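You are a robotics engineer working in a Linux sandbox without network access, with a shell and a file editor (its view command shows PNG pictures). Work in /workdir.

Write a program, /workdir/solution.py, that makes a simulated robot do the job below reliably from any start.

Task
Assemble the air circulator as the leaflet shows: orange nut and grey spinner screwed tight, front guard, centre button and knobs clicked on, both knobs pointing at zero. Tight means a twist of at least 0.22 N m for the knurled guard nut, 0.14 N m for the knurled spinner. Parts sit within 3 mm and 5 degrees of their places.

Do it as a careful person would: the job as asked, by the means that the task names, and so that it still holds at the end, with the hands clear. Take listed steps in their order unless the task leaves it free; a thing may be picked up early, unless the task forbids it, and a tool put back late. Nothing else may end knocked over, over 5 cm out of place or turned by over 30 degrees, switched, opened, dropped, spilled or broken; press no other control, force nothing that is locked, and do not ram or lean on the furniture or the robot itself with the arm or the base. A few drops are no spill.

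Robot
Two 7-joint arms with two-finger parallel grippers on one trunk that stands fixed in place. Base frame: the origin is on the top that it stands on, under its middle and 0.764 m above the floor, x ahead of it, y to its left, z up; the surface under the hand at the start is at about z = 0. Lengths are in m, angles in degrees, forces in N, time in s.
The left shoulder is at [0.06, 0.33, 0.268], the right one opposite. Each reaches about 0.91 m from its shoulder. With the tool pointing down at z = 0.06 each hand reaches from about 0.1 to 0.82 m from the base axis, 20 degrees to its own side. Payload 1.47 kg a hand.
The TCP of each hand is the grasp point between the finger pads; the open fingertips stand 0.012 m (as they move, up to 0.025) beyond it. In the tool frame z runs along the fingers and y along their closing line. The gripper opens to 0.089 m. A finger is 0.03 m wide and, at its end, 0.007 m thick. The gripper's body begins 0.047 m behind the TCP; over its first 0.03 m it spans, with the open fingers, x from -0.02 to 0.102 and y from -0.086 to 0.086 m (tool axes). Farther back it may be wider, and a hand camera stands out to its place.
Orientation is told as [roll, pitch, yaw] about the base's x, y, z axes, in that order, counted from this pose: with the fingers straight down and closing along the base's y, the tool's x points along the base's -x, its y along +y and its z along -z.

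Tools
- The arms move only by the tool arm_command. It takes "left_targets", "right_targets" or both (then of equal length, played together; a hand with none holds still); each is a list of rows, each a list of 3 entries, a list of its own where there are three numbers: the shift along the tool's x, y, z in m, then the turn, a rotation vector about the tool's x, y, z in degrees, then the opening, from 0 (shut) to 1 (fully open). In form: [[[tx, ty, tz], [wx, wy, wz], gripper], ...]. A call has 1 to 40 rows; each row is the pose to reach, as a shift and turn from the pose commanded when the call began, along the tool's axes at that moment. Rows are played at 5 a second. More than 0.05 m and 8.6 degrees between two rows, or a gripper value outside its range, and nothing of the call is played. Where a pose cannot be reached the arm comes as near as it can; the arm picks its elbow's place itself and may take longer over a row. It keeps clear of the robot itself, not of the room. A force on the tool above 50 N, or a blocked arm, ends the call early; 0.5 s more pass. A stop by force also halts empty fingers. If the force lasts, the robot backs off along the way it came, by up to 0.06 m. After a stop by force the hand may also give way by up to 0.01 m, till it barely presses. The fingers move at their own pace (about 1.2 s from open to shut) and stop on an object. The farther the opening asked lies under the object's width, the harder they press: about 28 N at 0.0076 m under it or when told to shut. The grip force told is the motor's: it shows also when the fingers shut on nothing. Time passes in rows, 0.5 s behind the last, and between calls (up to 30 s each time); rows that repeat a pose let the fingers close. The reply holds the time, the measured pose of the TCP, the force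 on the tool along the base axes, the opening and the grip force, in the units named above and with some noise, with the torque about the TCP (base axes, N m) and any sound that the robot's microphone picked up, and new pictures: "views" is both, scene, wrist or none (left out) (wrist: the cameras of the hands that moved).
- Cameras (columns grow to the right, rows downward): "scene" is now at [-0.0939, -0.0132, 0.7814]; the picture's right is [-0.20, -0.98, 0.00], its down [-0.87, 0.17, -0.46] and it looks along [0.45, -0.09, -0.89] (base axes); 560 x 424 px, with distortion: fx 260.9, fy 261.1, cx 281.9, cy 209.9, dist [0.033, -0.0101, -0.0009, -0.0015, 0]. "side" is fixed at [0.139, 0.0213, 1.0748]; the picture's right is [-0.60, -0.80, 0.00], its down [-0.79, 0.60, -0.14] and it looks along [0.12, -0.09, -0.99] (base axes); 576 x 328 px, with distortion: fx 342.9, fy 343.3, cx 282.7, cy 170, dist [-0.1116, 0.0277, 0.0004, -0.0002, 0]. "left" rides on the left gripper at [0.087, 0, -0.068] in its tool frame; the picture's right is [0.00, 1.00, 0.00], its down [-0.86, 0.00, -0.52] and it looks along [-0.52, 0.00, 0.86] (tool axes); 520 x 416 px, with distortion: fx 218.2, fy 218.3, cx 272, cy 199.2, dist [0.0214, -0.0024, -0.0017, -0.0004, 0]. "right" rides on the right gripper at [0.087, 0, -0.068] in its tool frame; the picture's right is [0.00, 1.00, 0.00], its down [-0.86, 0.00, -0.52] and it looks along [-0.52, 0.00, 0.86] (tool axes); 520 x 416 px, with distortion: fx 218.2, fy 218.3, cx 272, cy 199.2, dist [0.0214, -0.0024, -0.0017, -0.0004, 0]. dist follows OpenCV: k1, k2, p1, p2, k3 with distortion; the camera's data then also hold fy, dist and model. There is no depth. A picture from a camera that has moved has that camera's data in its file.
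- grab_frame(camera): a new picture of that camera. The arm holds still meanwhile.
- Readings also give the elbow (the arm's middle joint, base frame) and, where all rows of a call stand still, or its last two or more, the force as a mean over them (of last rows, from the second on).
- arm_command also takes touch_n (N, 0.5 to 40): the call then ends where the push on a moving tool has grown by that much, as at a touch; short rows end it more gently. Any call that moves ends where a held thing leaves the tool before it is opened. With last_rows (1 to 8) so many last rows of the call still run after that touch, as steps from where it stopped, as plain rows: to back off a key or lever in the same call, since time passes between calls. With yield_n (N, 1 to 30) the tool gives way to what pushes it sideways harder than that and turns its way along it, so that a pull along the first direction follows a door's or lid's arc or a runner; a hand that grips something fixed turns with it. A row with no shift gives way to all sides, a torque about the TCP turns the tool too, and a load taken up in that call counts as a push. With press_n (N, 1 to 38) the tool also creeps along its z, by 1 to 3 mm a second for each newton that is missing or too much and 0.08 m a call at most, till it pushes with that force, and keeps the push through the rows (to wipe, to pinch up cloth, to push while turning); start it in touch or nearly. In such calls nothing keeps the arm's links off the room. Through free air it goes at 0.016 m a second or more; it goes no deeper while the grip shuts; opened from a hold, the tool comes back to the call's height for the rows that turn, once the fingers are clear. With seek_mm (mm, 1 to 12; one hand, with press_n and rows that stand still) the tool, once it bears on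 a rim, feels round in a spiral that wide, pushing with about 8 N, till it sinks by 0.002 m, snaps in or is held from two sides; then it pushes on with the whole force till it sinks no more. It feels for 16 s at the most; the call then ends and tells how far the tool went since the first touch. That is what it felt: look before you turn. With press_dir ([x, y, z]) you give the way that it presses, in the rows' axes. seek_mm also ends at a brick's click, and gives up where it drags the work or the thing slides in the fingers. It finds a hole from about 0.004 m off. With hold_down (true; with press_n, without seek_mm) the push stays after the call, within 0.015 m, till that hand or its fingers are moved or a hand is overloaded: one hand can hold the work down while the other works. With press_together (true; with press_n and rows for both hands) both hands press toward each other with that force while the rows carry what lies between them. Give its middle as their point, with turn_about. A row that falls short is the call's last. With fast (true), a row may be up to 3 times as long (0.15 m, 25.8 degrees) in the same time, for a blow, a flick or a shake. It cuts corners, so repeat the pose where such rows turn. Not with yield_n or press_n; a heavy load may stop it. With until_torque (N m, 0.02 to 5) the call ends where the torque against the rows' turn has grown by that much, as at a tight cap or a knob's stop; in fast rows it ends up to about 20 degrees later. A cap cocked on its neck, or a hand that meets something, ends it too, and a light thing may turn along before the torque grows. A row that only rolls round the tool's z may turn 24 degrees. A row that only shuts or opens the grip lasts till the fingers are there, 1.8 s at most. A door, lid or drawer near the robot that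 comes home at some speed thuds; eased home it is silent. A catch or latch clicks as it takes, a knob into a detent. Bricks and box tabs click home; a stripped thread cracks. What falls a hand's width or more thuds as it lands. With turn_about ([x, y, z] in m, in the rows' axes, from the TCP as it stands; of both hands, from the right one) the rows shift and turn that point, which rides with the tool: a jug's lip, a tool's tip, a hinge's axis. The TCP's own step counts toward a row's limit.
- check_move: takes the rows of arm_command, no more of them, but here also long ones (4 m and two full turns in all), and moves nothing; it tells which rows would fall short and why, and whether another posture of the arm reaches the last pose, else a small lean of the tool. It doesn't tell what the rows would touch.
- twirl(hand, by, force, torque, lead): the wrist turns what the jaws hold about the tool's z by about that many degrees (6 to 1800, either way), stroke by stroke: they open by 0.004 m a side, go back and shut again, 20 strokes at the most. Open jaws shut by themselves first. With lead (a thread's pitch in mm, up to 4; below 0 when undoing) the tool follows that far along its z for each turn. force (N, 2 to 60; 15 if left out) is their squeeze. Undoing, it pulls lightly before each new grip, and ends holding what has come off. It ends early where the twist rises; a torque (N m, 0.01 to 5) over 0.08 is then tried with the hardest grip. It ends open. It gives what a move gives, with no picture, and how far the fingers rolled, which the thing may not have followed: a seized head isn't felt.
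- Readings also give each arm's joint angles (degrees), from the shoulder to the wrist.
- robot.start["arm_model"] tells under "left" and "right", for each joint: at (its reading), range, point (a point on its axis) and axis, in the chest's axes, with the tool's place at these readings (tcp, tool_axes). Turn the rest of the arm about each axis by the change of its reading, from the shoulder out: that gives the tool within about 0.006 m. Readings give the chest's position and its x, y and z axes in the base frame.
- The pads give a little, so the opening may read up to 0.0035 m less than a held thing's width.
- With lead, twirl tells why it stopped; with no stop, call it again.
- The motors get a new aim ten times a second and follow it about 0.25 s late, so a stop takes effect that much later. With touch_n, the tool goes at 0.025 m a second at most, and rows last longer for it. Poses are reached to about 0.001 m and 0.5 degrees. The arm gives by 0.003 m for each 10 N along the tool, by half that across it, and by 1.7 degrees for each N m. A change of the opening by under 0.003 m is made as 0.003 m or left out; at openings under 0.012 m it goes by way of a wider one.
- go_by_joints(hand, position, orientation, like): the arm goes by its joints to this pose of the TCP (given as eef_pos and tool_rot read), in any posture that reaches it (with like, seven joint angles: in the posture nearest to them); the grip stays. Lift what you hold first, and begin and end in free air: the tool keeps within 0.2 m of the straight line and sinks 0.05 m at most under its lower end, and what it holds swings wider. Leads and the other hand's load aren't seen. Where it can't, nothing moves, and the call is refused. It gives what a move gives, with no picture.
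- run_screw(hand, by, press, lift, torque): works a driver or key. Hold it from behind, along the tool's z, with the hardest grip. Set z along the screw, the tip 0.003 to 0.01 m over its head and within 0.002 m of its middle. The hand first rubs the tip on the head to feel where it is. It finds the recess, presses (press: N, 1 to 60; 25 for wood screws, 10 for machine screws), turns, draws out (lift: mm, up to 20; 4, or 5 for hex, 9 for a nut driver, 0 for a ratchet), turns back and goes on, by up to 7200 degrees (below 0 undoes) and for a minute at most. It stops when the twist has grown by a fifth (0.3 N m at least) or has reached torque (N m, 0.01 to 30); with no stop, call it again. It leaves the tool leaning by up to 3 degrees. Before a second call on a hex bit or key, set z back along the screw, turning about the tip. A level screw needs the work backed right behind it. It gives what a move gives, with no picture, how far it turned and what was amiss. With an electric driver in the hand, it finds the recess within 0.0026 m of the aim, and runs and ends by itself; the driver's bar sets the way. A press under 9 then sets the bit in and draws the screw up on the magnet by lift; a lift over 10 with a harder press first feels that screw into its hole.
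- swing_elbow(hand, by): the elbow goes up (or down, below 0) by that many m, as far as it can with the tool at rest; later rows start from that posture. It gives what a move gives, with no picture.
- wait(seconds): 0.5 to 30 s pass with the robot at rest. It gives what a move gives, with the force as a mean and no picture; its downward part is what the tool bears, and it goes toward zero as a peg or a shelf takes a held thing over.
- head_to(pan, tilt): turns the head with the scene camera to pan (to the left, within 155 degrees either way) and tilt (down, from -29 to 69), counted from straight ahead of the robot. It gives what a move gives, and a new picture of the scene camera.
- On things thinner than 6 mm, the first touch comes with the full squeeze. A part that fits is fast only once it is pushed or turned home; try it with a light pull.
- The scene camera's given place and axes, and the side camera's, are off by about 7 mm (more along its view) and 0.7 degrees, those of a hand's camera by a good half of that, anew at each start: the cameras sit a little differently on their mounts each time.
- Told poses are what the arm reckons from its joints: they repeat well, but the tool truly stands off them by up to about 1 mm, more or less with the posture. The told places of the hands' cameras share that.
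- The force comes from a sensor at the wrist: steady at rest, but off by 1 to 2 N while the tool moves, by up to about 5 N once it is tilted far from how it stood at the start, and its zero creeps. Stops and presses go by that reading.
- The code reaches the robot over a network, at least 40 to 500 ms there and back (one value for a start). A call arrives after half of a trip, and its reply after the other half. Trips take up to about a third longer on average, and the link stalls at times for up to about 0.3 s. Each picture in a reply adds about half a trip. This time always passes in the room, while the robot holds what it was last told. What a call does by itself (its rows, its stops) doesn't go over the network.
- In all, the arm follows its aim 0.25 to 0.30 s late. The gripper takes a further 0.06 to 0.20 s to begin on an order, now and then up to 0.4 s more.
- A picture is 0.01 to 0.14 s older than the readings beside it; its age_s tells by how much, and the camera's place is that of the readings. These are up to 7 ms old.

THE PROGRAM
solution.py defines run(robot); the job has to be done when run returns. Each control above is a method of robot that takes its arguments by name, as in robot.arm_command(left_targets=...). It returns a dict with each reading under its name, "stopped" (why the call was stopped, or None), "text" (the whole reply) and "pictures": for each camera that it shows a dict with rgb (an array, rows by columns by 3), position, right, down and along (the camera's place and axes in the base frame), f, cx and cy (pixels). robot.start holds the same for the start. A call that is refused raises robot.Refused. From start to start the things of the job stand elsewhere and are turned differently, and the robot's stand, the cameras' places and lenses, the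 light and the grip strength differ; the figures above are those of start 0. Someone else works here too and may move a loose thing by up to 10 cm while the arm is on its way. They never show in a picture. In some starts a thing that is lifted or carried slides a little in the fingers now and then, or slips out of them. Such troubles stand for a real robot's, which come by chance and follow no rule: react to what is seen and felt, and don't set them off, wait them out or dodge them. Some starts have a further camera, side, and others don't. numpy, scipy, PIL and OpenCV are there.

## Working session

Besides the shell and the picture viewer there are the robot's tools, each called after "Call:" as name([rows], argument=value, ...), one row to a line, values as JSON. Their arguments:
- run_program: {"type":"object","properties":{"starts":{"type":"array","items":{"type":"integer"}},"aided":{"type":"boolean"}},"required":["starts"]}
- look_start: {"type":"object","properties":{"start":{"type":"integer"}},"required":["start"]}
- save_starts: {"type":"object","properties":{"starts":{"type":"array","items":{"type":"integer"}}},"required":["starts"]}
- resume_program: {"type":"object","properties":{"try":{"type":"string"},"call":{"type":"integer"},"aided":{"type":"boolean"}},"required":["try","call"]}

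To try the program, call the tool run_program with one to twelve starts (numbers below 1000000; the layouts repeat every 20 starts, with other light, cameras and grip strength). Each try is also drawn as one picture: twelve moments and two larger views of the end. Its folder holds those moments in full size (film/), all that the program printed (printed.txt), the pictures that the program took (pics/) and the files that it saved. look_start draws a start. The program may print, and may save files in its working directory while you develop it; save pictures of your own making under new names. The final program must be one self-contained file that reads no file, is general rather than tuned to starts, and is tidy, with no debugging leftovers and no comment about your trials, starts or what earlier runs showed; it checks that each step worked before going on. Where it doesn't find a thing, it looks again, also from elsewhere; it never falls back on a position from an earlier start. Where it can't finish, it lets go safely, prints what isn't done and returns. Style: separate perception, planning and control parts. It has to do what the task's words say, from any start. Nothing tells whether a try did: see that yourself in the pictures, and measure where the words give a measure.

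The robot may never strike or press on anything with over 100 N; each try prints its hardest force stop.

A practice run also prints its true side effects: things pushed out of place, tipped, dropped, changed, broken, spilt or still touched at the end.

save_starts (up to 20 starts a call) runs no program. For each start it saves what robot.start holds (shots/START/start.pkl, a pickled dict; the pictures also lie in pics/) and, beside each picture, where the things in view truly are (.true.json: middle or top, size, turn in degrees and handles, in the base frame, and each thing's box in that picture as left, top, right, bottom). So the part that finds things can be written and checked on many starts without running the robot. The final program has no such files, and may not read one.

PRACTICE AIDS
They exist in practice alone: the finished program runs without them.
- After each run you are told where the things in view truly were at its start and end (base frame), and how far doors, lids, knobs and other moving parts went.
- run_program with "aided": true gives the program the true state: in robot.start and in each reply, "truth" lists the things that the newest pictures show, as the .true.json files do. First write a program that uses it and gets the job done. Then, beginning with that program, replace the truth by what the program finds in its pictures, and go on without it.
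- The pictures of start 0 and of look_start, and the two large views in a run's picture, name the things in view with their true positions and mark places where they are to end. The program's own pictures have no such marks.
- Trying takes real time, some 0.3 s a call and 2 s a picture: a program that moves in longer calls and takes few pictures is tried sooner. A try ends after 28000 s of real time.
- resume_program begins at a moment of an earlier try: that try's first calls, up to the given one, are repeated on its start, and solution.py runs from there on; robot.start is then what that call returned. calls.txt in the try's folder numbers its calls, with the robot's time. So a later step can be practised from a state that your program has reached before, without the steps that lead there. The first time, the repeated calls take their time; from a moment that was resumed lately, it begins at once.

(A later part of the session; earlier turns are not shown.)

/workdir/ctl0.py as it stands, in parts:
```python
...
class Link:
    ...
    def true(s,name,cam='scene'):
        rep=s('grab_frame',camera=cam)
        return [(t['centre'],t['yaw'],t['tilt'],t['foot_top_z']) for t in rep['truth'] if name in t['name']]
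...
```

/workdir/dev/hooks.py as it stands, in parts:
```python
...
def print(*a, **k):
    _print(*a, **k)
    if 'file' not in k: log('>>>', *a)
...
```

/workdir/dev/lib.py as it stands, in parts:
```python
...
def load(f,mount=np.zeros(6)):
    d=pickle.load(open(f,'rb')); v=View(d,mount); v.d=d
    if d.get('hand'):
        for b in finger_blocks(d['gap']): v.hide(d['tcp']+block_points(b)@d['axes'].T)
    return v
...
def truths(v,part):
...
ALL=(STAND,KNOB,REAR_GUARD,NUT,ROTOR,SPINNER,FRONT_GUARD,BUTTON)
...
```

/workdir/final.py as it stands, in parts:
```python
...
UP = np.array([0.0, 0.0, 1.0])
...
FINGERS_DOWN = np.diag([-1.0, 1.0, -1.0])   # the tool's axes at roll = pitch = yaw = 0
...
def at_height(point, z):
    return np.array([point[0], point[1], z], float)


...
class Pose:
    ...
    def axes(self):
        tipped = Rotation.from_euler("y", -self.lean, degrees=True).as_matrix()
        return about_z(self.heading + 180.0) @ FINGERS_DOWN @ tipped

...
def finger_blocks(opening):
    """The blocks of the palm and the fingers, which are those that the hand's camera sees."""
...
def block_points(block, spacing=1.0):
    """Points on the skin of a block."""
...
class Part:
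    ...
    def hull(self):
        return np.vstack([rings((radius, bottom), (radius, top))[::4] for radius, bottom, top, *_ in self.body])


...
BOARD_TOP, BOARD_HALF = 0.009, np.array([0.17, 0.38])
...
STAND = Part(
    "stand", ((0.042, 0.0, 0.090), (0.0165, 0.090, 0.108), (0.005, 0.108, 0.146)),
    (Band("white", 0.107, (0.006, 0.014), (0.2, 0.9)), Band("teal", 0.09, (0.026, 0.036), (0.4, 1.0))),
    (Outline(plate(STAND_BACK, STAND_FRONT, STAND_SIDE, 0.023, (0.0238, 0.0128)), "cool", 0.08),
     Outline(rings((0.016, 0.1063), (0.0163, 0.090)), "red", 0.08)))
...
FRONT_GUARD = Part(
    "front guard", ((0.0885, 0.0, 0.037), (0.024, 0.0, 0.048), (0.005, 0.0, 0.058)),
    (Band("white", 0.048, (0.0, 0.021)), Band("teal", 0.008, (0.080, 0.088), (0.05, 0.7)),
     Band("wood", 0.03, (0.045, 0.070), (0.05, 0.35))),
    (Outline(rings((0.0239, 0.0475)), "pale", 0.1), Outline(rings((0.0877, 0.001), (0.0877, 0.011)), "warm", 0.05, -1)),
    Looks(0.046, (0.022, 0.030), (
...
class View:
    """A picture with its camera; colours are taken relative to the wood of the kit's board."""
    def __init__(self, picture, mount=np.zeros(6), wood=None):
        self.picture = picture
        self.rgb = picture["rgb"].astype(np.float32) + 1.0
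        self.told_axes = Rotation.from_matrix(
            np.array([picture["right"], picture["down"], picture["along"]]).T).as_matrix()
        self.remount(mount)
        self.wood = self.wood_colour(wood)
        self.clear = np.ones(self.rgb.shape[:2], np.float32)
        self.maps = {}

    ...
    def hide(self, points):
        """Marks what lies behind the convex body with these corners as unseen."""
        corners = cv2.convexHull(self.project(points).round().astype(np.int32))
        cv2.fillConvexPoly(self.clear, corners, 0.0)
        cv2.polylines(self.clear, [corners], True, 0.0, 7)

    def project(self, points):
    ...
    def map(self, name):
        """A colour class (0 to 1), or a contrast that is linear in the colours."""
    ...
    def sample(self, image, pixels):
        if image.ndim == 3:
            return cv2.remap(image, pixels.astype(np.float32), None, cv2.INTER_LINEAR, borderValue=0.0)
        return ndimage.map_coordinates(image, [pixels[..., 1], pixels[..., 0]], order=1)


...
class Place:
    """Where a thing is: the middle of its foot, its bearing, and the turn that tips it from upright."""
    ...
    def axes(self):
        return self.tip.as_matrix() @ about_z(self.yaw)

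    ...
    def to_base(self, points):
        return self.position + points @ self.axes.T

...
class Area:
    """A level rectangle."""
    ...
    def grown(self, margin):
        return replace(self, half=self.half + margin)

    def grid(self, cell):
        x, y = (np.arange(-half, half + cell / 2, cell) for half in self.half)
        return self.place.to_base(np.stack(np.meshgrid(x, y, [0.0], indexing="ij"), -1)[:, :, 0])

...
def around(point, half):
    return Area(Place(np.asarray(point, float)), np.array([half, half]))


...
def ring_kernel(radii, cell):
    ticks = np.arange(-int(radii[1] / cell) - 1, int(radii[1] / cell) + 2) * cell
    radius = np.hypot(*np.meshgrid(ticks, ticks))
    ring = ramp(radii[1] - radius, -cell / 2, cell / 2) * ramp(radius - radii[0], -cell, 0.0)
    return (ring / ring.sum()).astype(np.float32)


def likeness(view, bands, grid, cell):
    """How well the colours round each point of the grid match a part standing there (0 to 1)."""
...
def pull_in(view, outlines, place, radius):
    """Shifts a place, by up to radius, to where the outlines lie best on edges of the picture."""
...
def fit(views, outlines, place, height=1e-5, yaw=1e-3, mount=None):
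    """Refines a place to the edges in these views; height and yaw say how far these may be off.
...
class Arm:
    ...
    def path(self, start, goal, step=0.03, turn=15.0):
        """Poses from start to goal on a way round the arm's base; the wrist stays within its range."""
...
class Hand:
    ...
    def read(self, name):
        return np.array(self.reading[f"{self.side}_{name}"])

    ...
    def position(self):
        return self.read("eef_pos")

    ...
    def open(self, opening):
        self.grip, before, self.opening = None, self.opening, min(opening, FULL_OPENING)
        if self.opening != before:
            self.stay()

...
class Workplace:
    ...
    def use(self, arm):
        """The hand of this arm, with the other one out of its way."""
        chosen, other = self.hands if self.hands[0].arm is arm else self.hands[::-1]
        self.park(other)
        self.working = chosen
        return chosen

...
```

View /workdir/v/a.png

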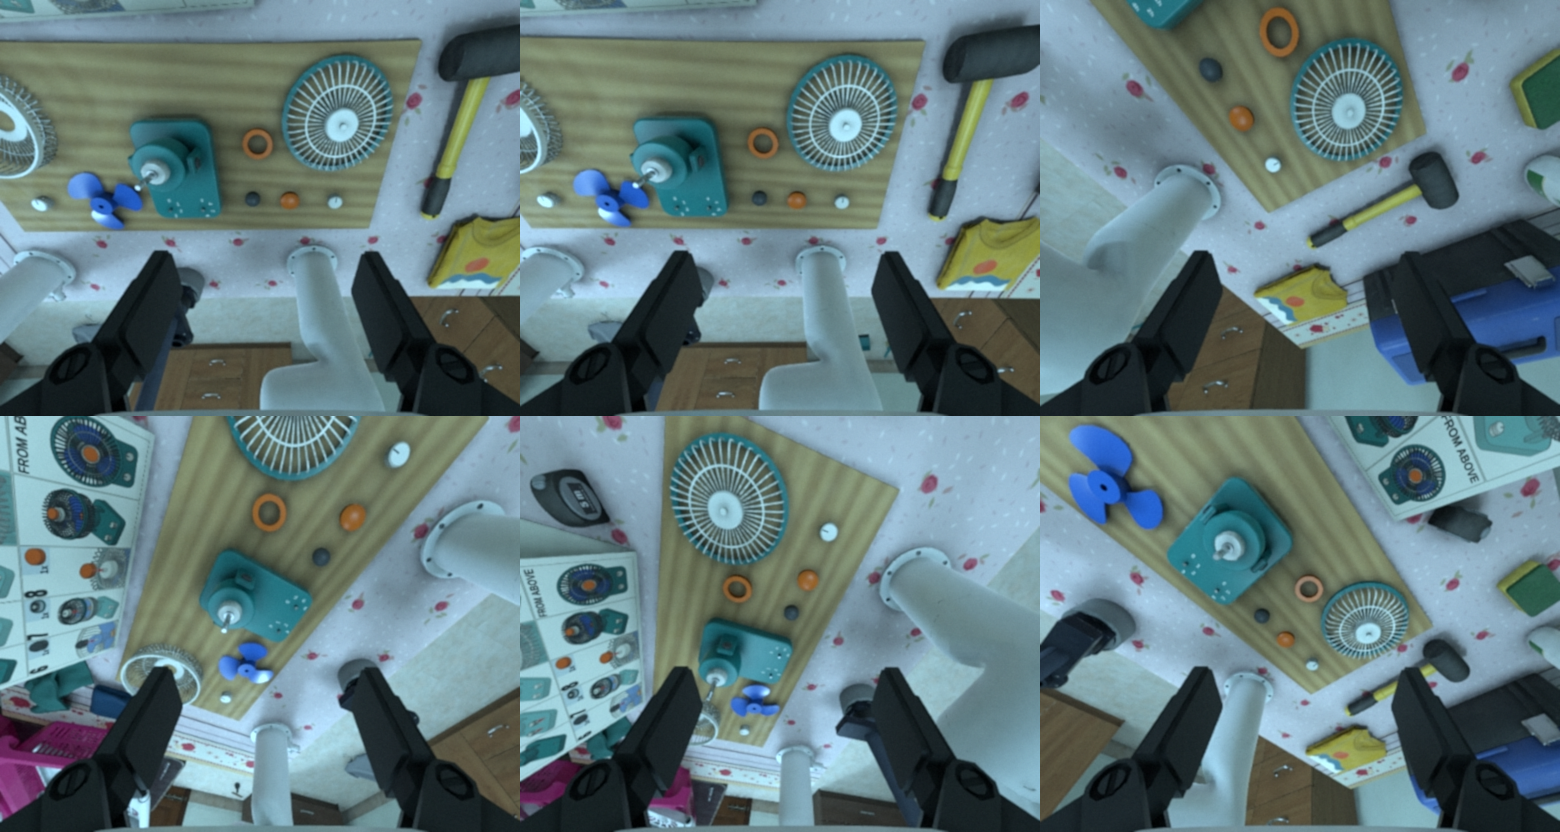

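```bash
cd /workdir; cat dev/lib.py | head -60; cat > /tmp/p1.py <<'E'
import sys,json,cv2,numpy as np,glob
sys.path.insert(0,'.')
from final import *
def pic(f):
    d=json.load(open(f[:-4]+'.json')); d['rgb']=cv2.imread(f)[:,:,::-1]; return d
c=np.array([0.406,-0.341,0.009])
for f in sorted(glob.glob('runs/052_start206/pics/*_right.png'))[7:]:
    v=View(pic(f)); 
    g=around(c,0.11).grid(0.002)
    print(f[-13:],v.wood.round(),np.log(v.wood[[0,2]]/v.wood[1]).round(2),[round(float(likeness(v,[b],g,0.002)[50:61,50:61].max()),2) for b in FRONT_GUARD.bands])
    p=fit([v],FRONT_GUARD.outlines,pull_in(v,FRONT_GUARD.outlines,Place(c),0.008)); print('   fit',p.position.round(4),round(p.quality,2))
    for name,pt in (('hub',c+[0.012,0,0.048]),('rim',c+[0.085,0,0.008])):
        px=v.project(pt).round().astype(int); r,g_,b=v.rgb[px[1],px[0]]/v.wood
        print('   ',name,round(np.log(r/g_)+0.22,2),round(np.log(b/g_)-0.33,2),round(np.log(g_),2))
E
python /tmp/p1.py
```

```text
import pickle,glob,sys,time,json,os
for _f in sorted(glob.glob('/workdir/src/*.py')): exec(compile(open(_f).read(),_f,'exec'))
sys.path.insert(0,'/workdir/dev'); from crop import grid as tile
np.set_printoptions(precision=2,suppress=True,linewidth=200)
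def load(f,mount=np.zeros(6)):
    d=pickle.load(open(f,'rb')); v=View(d,mount); v.d=d
    if d.get('hand'):
        for b in finger_blocks(d['gap']): v.hide(d['tcp']+block_points(b)@d['axes'].T)
    return v
KEY={'stand':'motor','knob':'knob','rear guard':'rear fan','guard nut':'nut','rotor':'rotor','spinner':'spinner','front guard':'front fan','centre button':'button'}
def truths(v,part):
    out=[]
    for t in v.d['truth']:
        if KEY[part.name] in t['name']:
            y=t['yaw']+90; c=np.array(t['centre'])
            if part.name=='stand': c=c+0.038*unit(y)
            if part.name=='rotor': c=c+about_z(y)@[0.0031,0.0037,0]
            out.append(Place(at_height(c,t['foot_top_z'][0]),y))
    return sorted(out,key=lambda p:np.linalg.norm(p.position-v.d['tcp']))
def show(v,outs,place,scale=3,pad=12,size=380):
    im=cv2.resize(np.ascontiguousarray((v.picture['rgb']*(0.5+0.5*v.clear[...,None])).astype(np.uint8)[:,:,::-1]),None,fx=scale,fy=scale,interpolation=cv2.INTER_CUBIC); allp=[]
    for o in outs:
        _,px,_=contour(v,o,place); allp.append(px); e=trace(v,o,place,1.5)
        for u in (px+.5)*scale-.5: cv2.circle(im,tuple(np.round(u).astype(int)),2,(0,0,255),-1)
        for u in (e[1]+.5)*scale-.5: cv2.circle(im,tuple(np.round(u).astype(int)),2,(0,255,0),-1)
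    a=np.vstack(allp); c=(a.max(0)+a.min(0))/2*scale; h=((a.max(0)-a.min(0)).max()/2+pad)*scale
    s=size/(2*h); return cv2.warpAffine(im,np.array([[s,0,size/2-s*c[0]],[0,s,size/2-s*c[1]]]),(size,size))
ALL=(STAND,KNOB,REAR_GUARD,NUT,ROTOR,SPINNER,FRONT_GUARD,BUTTON)
def scene_from(d):
    sc=Scene(); sc.stand=Place(*d['scene']['stand'])
    for it,(n,p,m) in zip(sc.items,d['scene']['items']): it.mounted=m; it.place=None if p is None else Place(*p)
    return sc
def grip_from(d):
    name,lean,foot,turn=d['grip']; return Grip([p for p in ALL if p.name==name][0],lean,foot,turn)
086_right.png [80. 75. 58.] [ 0.06 -0.26] [0.99, 1.0, 0.0]
   fit [ 0.4032 -0.3396  0.009 ] 0.57
    hub -0.13 0.02 1.11
    rim -0.67 0.01 0.22
089_right.png [83. 78. 60.] [ 0.06 -0.26] [0.99, 1.0, 0.0]
   fit [ 0.4043 -0.3396  0.009 ] 0.59
    hub -0.13 0.01 1.1
    rim -0.71 0.01 0.28
117_right.png [80. 75. 57.] [ 0.07 -0.27] [0.99, 1.0, 0.0]
   fit [ 0.4021 -0.3415  0.009 ] 0.6
    hub -0.13 0.03 0.99
    rim -0.63 0.01 0.1
121_right.png [87. 82. 64.] [ 0.06 -0.24] [0.0, 0.35, 0.04]
   fit [ 0.4058 -0.3388  0.009 ] 1.0
    hub -0.08 -0.01 0.73
    rim -0.04 -0.02 1.0
151_right.png [130. 105.  70.] [ 0.21 -0.41] [0.0, 1.0, 0.0]
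   fit [ 0.4077 -0.34    0.009 ] 0.64
    hub -0.27 0.15 0.59
    rim -0.55 0.15 -0.04
154_right.png [86. 81. 62.] [ 0.06 -0.26] [0.98, 1.0, 0.0]
   fit [ 0.4007 -0.3427  0.009 ] 0.78
    hub -0.12 0.01 1.04
    rim -0.35 -0.08 0.16
```

Call:
save_starts(starts=[1000,1001,1002,1003,1004,1005,1006,1007,1008,1009,1010,1011,1012,1013,1014,1015,1016,1017,1018,1019])

```text
shots/1000: start.pkl, pics/000_scene.true.json, pics/000_right.true.json, pics/000_left.true.json, pics/000_side.true.json
shots/1001: start.pkl, pics/000_scene.true.json, pics/000_right.true.json, pics/000_left.true.json, pics/000_side.true.json
shots/1002: start.pkl, pics/000_scene.true.json, pics/000_right.true.json, pics/000_left.true.json, pics/000_side.true.json
shots/1003: start.pkl, pics/000_scene.true.json, pics/000_right.true.json, pics/000_left.true.json, pics/000_side.true.json
shots/1004: start.pkl, pics/000_scene.true.json, pics/000_right.true.json, pics/000_left.true.json, pics/000_side.true.json
shots/1005: start.pkl, pics/000_scene.true.json, pics/000_right.true.json, pics/000_left.true.json, pics/000_side.true.json
shots/1006: start.pkl, pics/000_scene.true.json, pics/000_right.true.json, pics/000_left.true.json, pics/000_side.true.json
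shots/1007: start.pkl, pics/000_scene.true.json, pics/000_right.true.json, pics/000_left.true.json, pics/000_side.true.json
shots/1008: start.pkl, pics/000_scene.true.json, pics/000_right.true.json, pics/000_left.true.json, pics/000_side.true.json
shots/1009: start.pkl, pics/000_scene.true.json, pics/000_right.true.json, pics/000_left.true.json, pics/000_side.true.json
shots/1010: start.pkl, pics/000_scene.true.json, pics/000_right.true.json, pics/000_left.true.json, pics/000_side.true.json
shots/1011: start.pkl, pics/000_scene.true.json, pics/000_right.true.json, pics/000_left.true.json, pics/000_side.true.json
shots/1012: start.pkl, pics/000_scene.true.json, pics/000_right.true.json, pics/000_left.true.json, pics/000_side.true.json
shots/1013: start.pkl, pics/000_scene.true.json, pics/000_right.true.json, pics/000_left.true.json, pics/000_side.true.json
shots/1014: start.pkl, pics/000_scene.true.json, pics/000_right.true.json, pics/000_left.true.json, pics/000_side.true.json
shots/1015: start.pkl, pics/000_scene.true.json, pics/000_right.true.json, pics/000_left.true.json, pics/000_side.true.json
shots/1016: start.pkl, pics/000_scene.true.json, pics/000_right.true.json, pics/000_left.true.json, pics/000_side.true.json
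shots/1017: start.pkl, pics/000_scene.true.json, pics/000_right.true.json, pics/000_left.true.json, pics/000_side.true.json
shots/1018: start.pkl, pics/000_scene.true.json, pics/000_right.true.json, pics/000_left.true.json, pics/000_side.true.json
shots/1019: start.pkl, pics/000_scene.true.json, pics/000_right.true.json, pics/000_left.true.json, pics/000_side.true.json
```

```bash
cd /workdir; ls shots | tr '\n' ' '; ls -R shots/1000; head -c 900 shots/1000/pics/*left.true.json; cat dev/t_rec.py
```

```text
0 1 10 1000 1001 1002 1003 1004 1005 1006 1007 1008 1009 1010 1011 1012 1013 1014 1015 1016 1017 1018 1019 11 12 13 14 15 16 17 18 19 2 3 4 5 6 7 8 9 shots/1000:
pics
start.pkl

shots/1000/pics:
000_left.json
000_left.png
000_left.true.json
000_right.json
000_right.png
000_right.true.json
000_scene.json
000_scene.png
000_scene.true.json
000_side.json
000_side.png
000_side.true.json
{"time_s": 0.0, "things": [{"name": "fan motor stand", "centre": [0.272, -0.108, 0.082], "size": [0.128, 0.187, 0.146], "yaw": -90.0, "tilt": 0, "foot_top_z": [0.009, 0.155], "box": [166, -22, 274, 114]}, {"name": "rear fan guard", "centre": [0.361, 0.167, 0.032], "size": [0.167, 0.167, 0.046], "yaw": -90.0, "tilt": 0, "foot_top_z": [0.009, 0.055], "box": [353, 40, 489, 168]}, {"name": "fan rotor", "centre": [0.205, 0.054, 0.022], "size": [0.125, 0.126, 0.026], "yaw": -90.0, "tilt": 0, "foot_top_z": [0.009, 0.035], "box": [302, -23, 405, 38]}, {"name": "knurled guard nut", "centre": [0.305, -0.233, 0.015], "size": [0.052, 0.052, 0.012], "yaw": -90.0, "tilt": 0, "foot_top_z": [0.009, 0.021], "box": [123, 44, 165, 88]}, {"name": "knurled spinner", "centre": [0.21, -0.232, 0.019], "size": [0.03, 0.03, 0.02], "yaw": -90.0, "tilt": 0, "foot_top_z": [0.009, 0.029], "box": [106, -23, 136, -7]},exec(open('dev/lib.py').read())
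# calibration and recognition with the present code on the collected data
for s in (23,26,31,38):
  for side in ('left','right'):
    vs=[load(f'data/{s}/stand_{side}_{k}.pkl') for k in range(6)]
    T=truths(vs[0],STAND)[0]; t0=time.time()
    p=recognise(vs[0],STAND,around(T.position+[0.015,-0.01,0],0.08),height=0.004)
    if not p: print(s,side,'no stand'); continue
    m=np.zeros(6); q=fit(vs,STAND.outlines,replace(p[0],position=at_height(p[0].position,BOARD_TOP)),yaw=3.,mount=m)
    print(s,side,'first',(p[0].position-T.position)*1e3,round(p[0].quality,2),'cal',(q.position-T.position)*1e3,round(wrap(q.yaw-T.yaw),1),round(q.quality,2),m[:3]*1e3,np.degrees(m[3:]),round(time.time()-t0,1))
    for part,n in ((KNOB,'knob0'),(KNOB,'knob1'),(REAR_GUARD,'rear'),(NUT,'nut'),(ROTOR,'rotor'),(SPINNER,'spinner'),(FRONT_GUARD,'front'),(BUTTON,'button')):
        out=''
        for kind in ('look','hover'):
            f=f'data/{s}/{n}_{side}_{kind}.pkl'
            if not os.path.exists(f): continue
            v=load(f,m); T=truths(v,part)
            if not T: continue
            T=T[0]; r=recognise(v,part,around(T.position+[0.02,0.03,0],0.12))
            if not r: out+=' NONE'; continue
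            out+=f' {(r[0].position-T.position)*1e3} q{r[0].quality:.2f}'
            if part is KNOB:
                b=pointer_bearing(v,r[0].position); out+=' ptr '+('None' if b is None else f'{wrap(b-T.yaw):.1f}')
        if out: print('     ',n,out)
```

Call:
save_starts(starts=[1020,1021,1022,1023,1024,1025,1026,1027,1028,1029,1030,1031,1032,1033,1034,1035,1036,1037,1038,1039])

```text
shots/1020: start.pkl, pics/000_scene.true.json, pics/000_right.true.json, pics/000_left.true.json, pics/000_side.true.json
shots/1021: start.pkl, pics/000_scene.true.json, pics/000_right.true.json, pics/000_left.true.json, pics/000_side.true.json
shots/1022: start.pkl, pics/000_scene.true.json, pics/000_right.true.json, pics/000_left.true.json, pics/000_side.true.json
shots/1023: start.pkl, pics/000_scene.true.json, pics/000_right.true.json, pics/000_left.true.json, pics/000_side.true.json
shots/1024: start.pkl, pics/000_scene.true.json, pics/000_right.true.json, pics/000_left.true.json, pics/000_side.true.json
shots/1025: start.pkl, pics/000_scene.true.json, pics/000_right.true.json, pics/000_left.true.json, pics/000_side.true.json
shots/1026: start.pkl, pics/000_scene.true.json, pics/000_right.true.json, pics/000_left.true.json, pics/000_side.true.json
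shots/1027: start.pkl, pics/000_scene.true.json, pics/000_right.true.json, pics/000_left.true.json, pics/000_side.true.json
shots/1028: start.pkl, pics/000_scene.true.json, pics/000_right.true.json, pics/000_left.true.json, pics/000_side.true.json
shots/1029: start.pkl, pics/000_scene.true.json, pics/000_right.true.json, pics/000_left.true.json, pics/000_side.true.json
shots/1030: start.pkl, pics/000_scene.true.json, pics/000_right.true.json, pics/000_left.true.json, pics/000_side.true.json
shots/1031: start.pkl, pics/000_scene.true.json, pics/000_right.true.json, pics/000_left.true.json, pics/000_side.true.json
shots/1032: start.pkl, pics/000_scene.true.json, pics/000_right.true.json, pics/000_left.true.json, pics/000_side.true.json
shots/1033: start.pkl, pics/000_scene.true.json, pics/000_right.true.json, pics/000_left.true.json, pics/000_side.true.json
shots/1034: start.pkl, pics/000_scene.true.json, pics/000_right.true.json, pics/000_left.true.json, pics/000_side.true.json
shots/1035: start.pkl, pics/000_scene.true.json, pics/000_right.true.json, pics/000_left.true.json, pics/000_side.true.json
shots/1036: start.pkl, pics/000_scene.true.json, pics/000_right.true.json, pics/000_left.true.json, pics/000_side.true.json
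shots/1037: start.pkl, pics/000_scene.true.json, pics/000_right.true.json, pics/000_left.true.json, pics/000_side.true.json
shots/1038: start.pkl, pics/000_scene.true.json, pics/000_right.true.json, pics/000_left.true.json, pics/000_side.true.json
shots/1039: start.pkl, pics/000_scene.true.json, pics/000_right.true.json, pics/000_left.true.json, pics/000_side.true.json
```

Call:
save_starts(starts=[1040,1041,1042,1043,1044,1045,1046,1047,1048,1049,1050,1051,1052,1053,1054,1055,1056,1057,1058,1059])

```text
shots/1040: start.pkl, pics/000_scene.true.json, pics/000_right.true.json, pics/000_left.true.json, pics/000_side.true.json
shots/1041: start.pkl, pics/000_scene.true.json, pics/000_right.true.json, pics/000_left.true.json, pics/000_side.true.json
shots/1042: start.pkl, pics/000_scene.true.json, pics/000_right.true.json, pics/000_left.true.json, pics/000_side.true.json
shots/1043: start.pkl, pics/000_scene.true.json, pics/000_right.true.json, pics/000_left.true.json, pics/000_side.true.json
shots/1044: start.pkl, pics/000_scene.true.json, pics/000_right.true.json, pics/000_left.true.json, pics/000_side.true.json
shots/1045: start.pkl, pics/000_scene.true.json, pics/000_right.true.json, pics/000_left.true.json, pics/000_side.true.json
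shots/1046: start.pkl, pics/000_scene.true.json, pics/000_right.true.json, pics/000_left.true.json, pics/000_side.true.json
shots/1047: start.pkl, pics/000_scene.true.json, pics/000_right.true.json, pics/000_left.true.json, pics/000_side.true.json
shots/1048: start.pkl, pics/000_scene.true.json, pics/000_right.true.json, pics/000_left.true.json, pics/000_side.true.json
shots/1049: start.pkl, pics/000_scene.true.json, pics/000_right.true.json, pics/000_left.true.json, pics/000_side.true.json
shots/1050: start.pkl, pics/000_scene.true.json, pics/000_right.true.json, pics/000_left.true.json, pics/000_side.true.json
shots/1051: start.pkl, pics/000_scene.true.json, pics/000_right.true.json, pics/000_left.true.json, pics/000_side.true.json
shots/1052: start.pkl, pics/000_scene.true.json, pics/000_right.true.json, pics/000_left.true.json, pics/000_side.true.json
shots/1053: start.pkl, pics/000_scene.true.json, pics/000_right.true.json, pics/000_left.true.json, pics/000_side.true.json
shots/1054: start.pkl, pics/000_scene.true.json, pics/000_right.true.json, pics/000_left.true.json, pics/000_side.true.json
shots/1055: start.pkl, pics/000_scene.true.json, pics/000_right.true.json, pics/000_left.true.json, pics/000_side.true.json
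shots/1056: start.pkl, pics/000_scene.true.json, pics/000_right.true.json, pics/000_left.true.json, pics/000_side.true.json
shots/1057: start.pkl, pics/000_scene.true.json, pics/000_right.true.json, pics/000_left.true.json, pics/000_side.true.json
shots/1058: start.pkl, pics/000_scene.true.json, pics/000_right.true.json, pics/000_left.true.json, pics/000_side.true.json
shots/1059: start.pkl, pics/000_scene.true.json, pics/000_right.true.json, pics/000_left.true.json, pics/000_side.true.json
```

Call:
save_starts(starts=[1060,1061,1062,1063,1064,1065,1066,1067,1068,1069,1070,1071,1072,1073,1074,1075,1076,1077,1078,1079])

```text
shots/1060: start.pkl, pics/000_scene.true.json, pics/000_right.true.json, pics/000_left.true.json, pics/000_side.true.json
shots/1061: start.pkl, pics/000_scene.true.json, pics/000_right.true.json, pics/000_left.true.json, pics/000_side.true.json
shots/1062: start.pkl, pics/000_scene.true.json, pics/000_right.true.json, pics/000_left.true.json, pics/000_side.true.json
shots/1063: start.pkl, pics/000_scene.true.json, pics/000_right.true.json, pics/000_left.true.json, pics/000_side.true.json
shots/1064: start.pkl, pics/000_scene.true.json, pics/000_right.true.json, pics/000_left.true.json, pics/000_side.true.json
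shots/1065: start.pkl, pics/000_scene.true.json, pics/000_right.true.json, pics/000_left.true.json, pics/000_side.true.json
shots/1066: start.pkl, pics/000_scene.true.json, pics/000_right.true.json, pics/000_left.true.json, pics/000_side.true.json
shots/1067: start.pkl, pics/000_scene.true.json, pics/000_right.true.json, pics/000_left.true.json, pics/000_side.true.json
shots/1068: start.pkl, pics/000_scene.true.json, pics/000_right.true.json, pics/000_left.true.json, pics/000_side.true.json
shots/1069: start.pkl, pics/000_scene.true.json, pics/000_right.true.json, pics/000_left.true.json, pics/000_side.true.json
shots/1070: start.pkl, pics/000_scene.true.json, pics/000_right.true.json, pics/000_left.true.json, pics/000_side.true.json
shots/1071: start.pkl, pics/000_scene.true.json, pics/000_right.true.json, pics/000_left.true.json, pics/000_side.true.json
shots/1072: start.pkl, pics/000_scene.true.json, pics/000_right.true.json, pics/000_left.true.json, pics/000_side.true.json
shots/1073: start.pkl, pics/000_scene.true.json, pics/000_right.true.json, pics/000_left.true.json, pics/000_side.true.json
shots/1074: start.pkl, pics/000_scene.true.json, pics/000_right.true.json, pics/000_left.true.json, pics/000_side.true.json
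shots/1075: start.pkl, pics/000_scene.true.json, pics/000_right.true.json, pics/000_left.true.json, pics/000_side.true.json
shots/1076: start.pkl, pics/000_scene.true.json, pics/000_right.true.json, pics/000_left.true.json, pics/000_side.true.json
shots/1077: start.pkl, pics/000_scene.true.json, pics/000_right.true.json, pics/000_left.true.json, pics/000_side.true.json
shots/1078: start.pkl, pics/000_scene.true.json, pics/000_right.true.json, pics/000_left.true.json, pics/000_side.true.json
shots/1079: start.pkl, pics/000_scene.true.json, pics/000_right.true.json, pics/000_left.true.json, pics/000_side.true.json
```

```bash
cd /workdir; cat > dev/shots.py <<'E'
exec(open('/workdir/dev/lib.py').read())
def shot(s,cam):
    st=pickle.load(open(f'/workdir/shots/{s}/start.pkl','rb')); d=dict(st['pictures'][cam]); v=View(d)
    T={}
    for c in ('scene','left','right','side'):
        f=f'/workdir/shots/{s}/pics/000_{c}.true.json'
        if os.path.exists(f):
            for t in json.load(open(f))['things']: T[(t['name'],tuple(t['centre']))]=t
    v.d=dict(truth=list(T.values()),tcp=np.zeros(3))
    if cam in('left','right'):
        ax=Rotation.from_euler('xyz',st[cam+'_tool_rot'],degrees=True).as_matrix()@FINGERS_DOWN
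        for b in finger_blocks(st[cam+'_finger_gap']): v.hide(np.array(st[cam+'_eef_pos'])+block_points(b)@ax.T)
    return v
def board_of(v):
    t=[t for t in v.d['truth'] if 'board' in t['name']][0]
    return Area(Place(at_height(t['centre'],BOARD_TOP),t['yaw']+90),BOARD_HALF)
def seen(v,pts):
    return v.sample(v.clear,v.project(pts))>0.99
STARTS=sorted(int(s) for s in os.listdir('/workdir/shots'))
E
cat > /tmp/p2.py <<'E'
exec(open('/workdir/dev/shots.py').read())
R=[]
for s in STARTS:
  for cam in ('scene','left','right'):
    v=shot(s,cam); g=board_of(v).grown(-0.02).grid(0.01).reshape(-1,3)
    for p in ALL:
        for T in truths(v,p): g=g[np.linalg.norm((g-T.position)[:,:2],axis=1)>(0.14 if p is STAND else p.radius+0.03)]
    g=g[seen(v,g)]
    if len(g)<150: continue
    px=v.project(g).round().astype(int); c=cv2.blur(v.rgb,(3,3))[px[:,1].clip(0,v.rgb.shape[0]-1),px[:,0].clip(0,v.rgb.shape[1]-1)]
    t=np.log(c[:,[0,2]]/c[:,[1]]); m=np.median(t,0); e=np.log(v.wood[[0,2]]/v.wood[1])
    R.append((s,cam,*m,*e,np.median(c[:,1]),v.wood[1],len(g)))
A=np.array([r[2:] for r in R]); print(len(A)); print(np.percentile(A,[0,1,5,50,95,99,100],axis=0))
for r in R:
    if max(abs(r[2]-r[4]),abs(r[3]-r[5]))>0.04: print(r[:2],np.array(r[2:]))
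import matplotlib; matplotlib.use('Agg'); import matplotlib.pyplot as plt
plt.scatter(A[:,0],A[:,1],c=[r[0]%20 for r in R],cmap='tab20'); plt.savefig('v/a.png')
E
python /tmp/p2.py 2>&1 | tail -40
```

```text
Traceback (most recent call last):
  File "/tmp/p2.py", line 5, in <module>
    v=shot(s,cam); g=board_of(v).grown(-0.02).grid(0.01).reshape(-1,3)
                     ~~~~~~~~^^^
  File "<string>", line 15, in board_of
IndexError: list index out of range
```

```bash
cd /workdir; sed -i "s/    t=\[t for t in v.d\['truth'\] if 'board' in t\['name'\]\]\[0\]/    t=[t for t in v.d['truth'] if 'board' in t['name']]\n    if not t: return None\n    t=t[0]/" dev/shots.py; sed -i 's/v=shot(s,cam); g=board_of/v=shot(s,cam)\n    if board_of(v) is None: continue\n    g=board_of/; /matplotlib/d; /plt\./d' /tmp/p2.py; python /tmp/p2.py 2>&1 | tail -40
```

```text
249
[[  0.11  -0.53   0.11  -0.51  72.94  70.44 151.  ]
 [  0.13  -0.48   0.14  -0.47  88.75  83.63 152.  ]
 [  0.16  -0.45   0.17  -0.44  92.97  88.33 156.  ]
 [  0.21  -0.39   0.22  -0.38 114.94 110.5  316.  ]
 [  0.26  -0.33   0.27  -0.32 140.12 133.82 478.  ]
 [  0.28  -0.29   0.29  -0.29 147.57 137.99 596.  ]
 [  0.31  -0.25   0.3   -0.25 152.33 148.56 596.  ]]
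```

```bash
cd /workdir; cat > /tmp/p3.py <<'E'
exec(open('/workdir/dev/shots.py').read())
import cv2
def pic(f):
    d=json.load(open(f[:-4]+'.json')); d['rgb']=cv2.imread(f)[:,:,::-1]; return d
for s in range(200,212):
    o=[]
    for cam in ('scene','left','right'):
        fs=sorted(glob.glob(f'runs/052_start{s}/pics/*_{cam}.png'))[:4]
        w=np.median([View(pic(f)).wood for f in fs],0); o.append((*np.log(w[[0,2]]/w[1]),w[1]))
    print(s,np.array(o).ravel())
# band scores at the true places
S={p.name:[] for p in ALL}
for s in STARTS:
  for cam in ('left','right'):
    v=shot(s,cam)
    for p in ALL:
        for T in truths(v,p):
            pts=T.to_base(p.hull())
            if seen(v,pts).mean()<0.98: continue
            g=around(T.position,0.11).grid(0.002); row=[]
            sc=likeness(v,p.bands,g,0.002); sub=sc[49:62,49:62]; k=np.unravel_index(sub.argmax(),sub.shape); k=(k[0]+49,k[1]+49)
            if sub.max()==0: k=(55,55)
            for b in p.bands:
                px=v.project(g+b.z*UP); ring=ring_kernel(b.radii,0.002)
                row.append(cv2.filter2D(v.sample(v.map(b.colour),px),-1,ring)[k])
            f=fit([v],p.outlines,pull_in(v,p.outlines,T,0.008),yaw=3.0 if p is STAND else 1e-3)
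            S[p.name].append([sub.max(),f.quality]+row)
for p in ALL:
    A=np.array(S[p.name]); print(p.name,len(A),[b.shares for b in p.bands]); print(np.percentile(A,[0,3,50,97,100],axis=0).T)
E
python /tmp/p3.py 2>&1 | tail -90
```

```text
200 [  0.16  -0.41  87.22   0.19  -0.41  92.89   0.15  -0.38 104.89]
201 [  0.19  -0.3  105.89   0.21  -0.32 134.11   0.21  -0.32 117.5 ]
202 [  0.25  -0.39 143.39   0.24  -0.38 111.94   0.25  -0.42 114.11]
203 [  0.21  -0.36 118.14   0.15  -0.33 147.67   0.16  -0.33 125.61]
204 [  0.22  -0.39  84.5    0.22  -0.37 105.06   0.26  -0.44  94.28]
205 [  0.21  -0.37 107.31   0.22  -0.36 114.58   0.22  -0.38  95.72]
206 [  0.25  -0.43  87.14   0.19  -0.39 114.61   0.15  -0.34  92.42]
207 [  0.2   -0.37 104.     0.18  -0.36 130.61   0.21  -0.37 115.44]
208 [  0.19  -0.38  95.11   0.21  -0.39 104.11   0.17  -0.36 105.5 ]
209 [  0.18  -0.33 101.44   0.18  -0.31 132.5    0.25  -0.37 112.56]
210 [  0.22  -0.41 100.33   0.2   -0.4  104.44   0.19  -0.39  98.56]
211 [  0.18  -0.41  96.06   0.25  -0.46 109.28   0.21  -0.4  122.61]
stand 104 [(0.2, 0.9), (0.4, 1.0)]
[[0.45 0.75 0.92 1.   1.  ]
 [0.3  0.38 0.63 0.93 0.98]
 [0.51 0.74 0.86 0.91 0.92]
 [0.68 0.8  0.95 1.   1.  ]]
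knob 99 [(0.3, 1.0), (0.3, 1.0)]
[[0.9  0.96 1.   1.   1.  ]
 [0.52 0.75 1.   1.   1.  ]
 [0.94 0.97 1.   1.   1.  ]
 [0.63 0.7  0.99 1.   1.  ]]
rear guard 74 [(0.3, 1.0), (0.1, 0.8), (0.1, 0.8), (0.05, 0.4)]
[[0.77 0.82 0.9  1.   1.  ]
 [0.27 0.36 0.85 1.   1.  ]
 [0.96 0.97 1.   1.   1.  ]
 [0.93 0.99 1.   1.   1.  ]
 [0.75 0.78 0.8  0.86 0.88]
 [0.18 0.21 0.28 0.41 0.47]]
guard nut 169 [(0.2, 1.0), (0.8, 0.0), (0.6, 0.0)]
[[ 0.67  0.92  1.    1.    1.  ]
 [ 0.47  0.77  1.    1.    1.  ]
 [ 0.84  0.98  1.    1.    1.  ]
 [-0.    0.    0.    0.06  0.51]
 [-0.   -0.    0.    0.    0.11]]
rotor 3 [(0.2, 1.0), (0.2, 0.7), (0.4, 0.0)]
[[0.94 0.94 0.94 0.95 0.95]
 [0.93 0.93 0.95 0.98 0.98]
 [1.   1.   1.   1.   1.  ]
 [0.62 0.62 0.62 0.62 0.62]
 [0.   0.   0.   0.   0.  ]]
spinner 91 [(0.3, 1.0), (0.3, 1.0)]
[[0.93 0.99 1.   1.   1.  ]
 [0.82 0.9  1.   1.   1.  ]
 [0.99 0.99 1.   1.   1.  ]
 [0.65 0.71 1.   1.   1.  ]]
front guard 119 [(0.3, 1.0), (0.05, 0.7), (0.05, 0.35)]
[[0.54 0.59 0.83 0.98 1.  ]
 [0.27 0.4  0.84 0.98 0.99]
 [0.96 0.96 1.   1.   1.  ]
 [0.37 0.41 0.56 0.67 0.7 ]
 [0.14 0.16 0.28 0.45 0.49]]
centre button 65 [(0.3, 1.0), (0.5, 0.0)]
[[ 0.98  0.99  1.    1.    1.  ]
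 [ 0.69  0.9   1.    1.    1.  ]
 [ 1.    1.    1.    1.    1.  ]
 [-0.   -0.    0.    0.01  0.02]]
```

```bash
cd /workdir; cat > /tmp/p4.py <<'E'
exec(open('/workdir/dev/shots.py').read())
def pic(f):
    d=json.load(open(f[:-4]+'.json')); d['rgb']=cv2.imread(f)[:,:,::-1]; return d
B={200:(0.295,-0.108),201:(0.334,0.05),202:(0.299,0.07),203:(0.34,0.031),204:(0.297,0.084),205:(0.345,0.041),206:(0.343,-0.07),207:(0.344,0.04),208:(0.345,-0.08),209:(0.295,0.07),210:(0.337,-0.169),211:(0.301,-0.161)}
R=[]
for s,c in B.items():
    g=Area(Place(at_height(c,BOARD_TOP)),BOARD_HALF-0.02).grid(0.006).reshape(-1,3)
    for f in sorted(glob.glob(f'runs/052_start{s}/pics/*.png')):
        if 'side' in f: continue
        v=View(pic(f)); px=v.project(g); ok=(px>3).all(1)&(px<np.array(v.rgb.shape[1::-1])-3).all(1)&((g-v.origin)@v.axes[:,2]>0.02)
        if ok.sum()<100: continue
        px=px[ok].round().astype(int); col=cv2.blur(v.rgb,(3,3))[px[:,1],px[:,0]]; t=np.log(col[:,[0,2]]/col[:,[1]])
        k=(t[:,0]-t[:,1]>0.15)&(t[:,0]<0.5)&(col[:,1]>35)
        if k.sum()<50: continue
        m=np.median(t[k],0); e=np.log(v.wood[[0,2]]/v.wood[1]); R.append((s,f[-14:],*m,*e,np.median(col[k,1])))
A=np.array([r[2:] for r in R]); print(len(A)); print(np.percentile(A,[0,1,5,50,95,99,100],axis=0))
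for r in R:
    if max(abs(r[2]-r[4]),abs(r[3]-r[5]))>0.05: print(r[:2],np.array(r[2:]))
print([(r[1][:5],round(r[2],2),round(r[3],2),int(r[6])) for r in R if r[0]==206 and 'right' in r[1]])
E
python /tmp/p4.py 2>&1 | sed 's/np.float32//g' | tail -40
```

```text
 [  0.24  -0.29   0.25  -0.31 144.83]
 [  0.25  -0.25   0.26  -0.28 157.48]
 [  0.25  -0.14   0.26  -0.24 171.67]]
(202, 's/273_left.png') [  0.19  -0.28   0.24  -0.38 112.  ]
(202, 's/434_left.png') [  0.2   -0.31   0.24  -0.37 140.89]
(202, 's/463_left.png') [  0.2   -0.32   0.24  -0.37 137.  ]
(202, 's/464_left.png') [  0.2   -0.32   0.24  -0.37 135.83]
(202, 's/471_left.png') [  0.19  -0.3    0.24  -0.39 121.22]
(202, 's/510_left.png') [ 0.2  -0.31  0.24 -0.4  98.33]
(204, 's/548_left.png') [ 0.2  -0.34  0.21 -0.4  82.78]
(206, '/000_right.png') [ -0.08  -0.25   0.21  -0.41 112.33]
(206, '/067_right.png') [ -0.08  -0.24   0.05  -0.24 101.11]
(206, '/069_right.png') [ -0.08  -0.25   0.21  -0.41 107.22]
(206, '/073_right.png') [ -0.07  -0.24   0.05  -0.26 111.22]
(206, '/077_right.png') [ -0.08  -0.25   0.06  -0.27 110.78]
(206, '/080_right.png') [ -0.07  -0.25   0.21  -0.41 117.61]
(206, '/083_right.png') [ -0.08  -0.25   0.21  -0.41 114.67]
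(206, '/086_right.png') [ -0.07  -0.24   0.06  -0.26 106.67]
(206, '/089_right.png') [ -0.07  -0.24   0.06  -0.26 109.61]
(206, '/117_right.png') [ -0.07  -0.24   0.07  -0.27 102.72]
(206, '/121_right.png') [ -0.08  -0.24   0.06  -0.24 118.5 ]
(206, '/151_right.png') [ -0.08  -0.25   0.21  -0.41 112.33]
(206, '/154_right.png') [ -0.07  -0.24   0.06  -0.26 118.  ]
(207, '/369_right.png') [  0.18  -0.3    0.21  -0.38 107.22]
(207, '/412_right.png') [  0.18  -0.32   0.21  -0.38 109.33]
(207, 's/430_left.png') [  0.16  -0.3    0.18  -0.36 147.22]
(207, 's/459_left.png') [  0.16  -0.3    0.19  -0.36 136.67]
(207, 's/460_left.png') [  0.16  -0.3    0.19  -0.35 144.78]
(207, 's/521_left.png') [  0.16  -0.31   0.19  -0.36 135.33]
(208, 's/033_left.png') [  0.18  -0.35   0.21  -0.4  101.56]
(208, '/203_right.png') [  0.14  -0.32   0.17  -0.37 113.22]
(209, 's/480_left.png') [  0.14  -0.25   0.17  -0.3  160.22]
(209, 's/507_left.png') [  0.14  -0.24   0.18  -0.3  156.67]
(209, 's/508_left.png') [  0.14  -0.25   0.18  -0.31 140.17]
(211, 's/327_left.png') [  0.21  -0.39   0.25  -0.45 118.44]
(211, 's/405_left.png') [  0.21  -0.38   0.25  -0.45 121.5 ]
(211, '/529_right.png') [  0.11  -0.14   0.22  -0.43 117.78]
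(211, '/562_right.png') [  0.13  -0.3    0.2   -0.39 123.78]
(211, '/564_right.png') [  0.14  -0.29   0.2   -0.4  108.67]
[('/000_', (-0.08), (-0.25), 112), ('/067_', (-0.08), (-0.24), 101), ('/069_', (-0.08), (-0.25), 107), ('/073_', (-0.07), (-0.24), 111), ('/077_', (-0.08), (-0.25), 110), ('/080_', (-0.07), (-0.25), 117), ('/083_', (-0.08), (-0.25), 114), ('/086_', (-0.07), (-0.24), 106), ('/089_', (-0.07), (-0.24), 109), ('/117_', (-0.07), (-0.24), 102), ('/121_', (-0.08), (-0.24), 118), ('/151_', (-0.08), (-0.25), 112), ('/154_', (-0.07), (-0.24), 118)]
```

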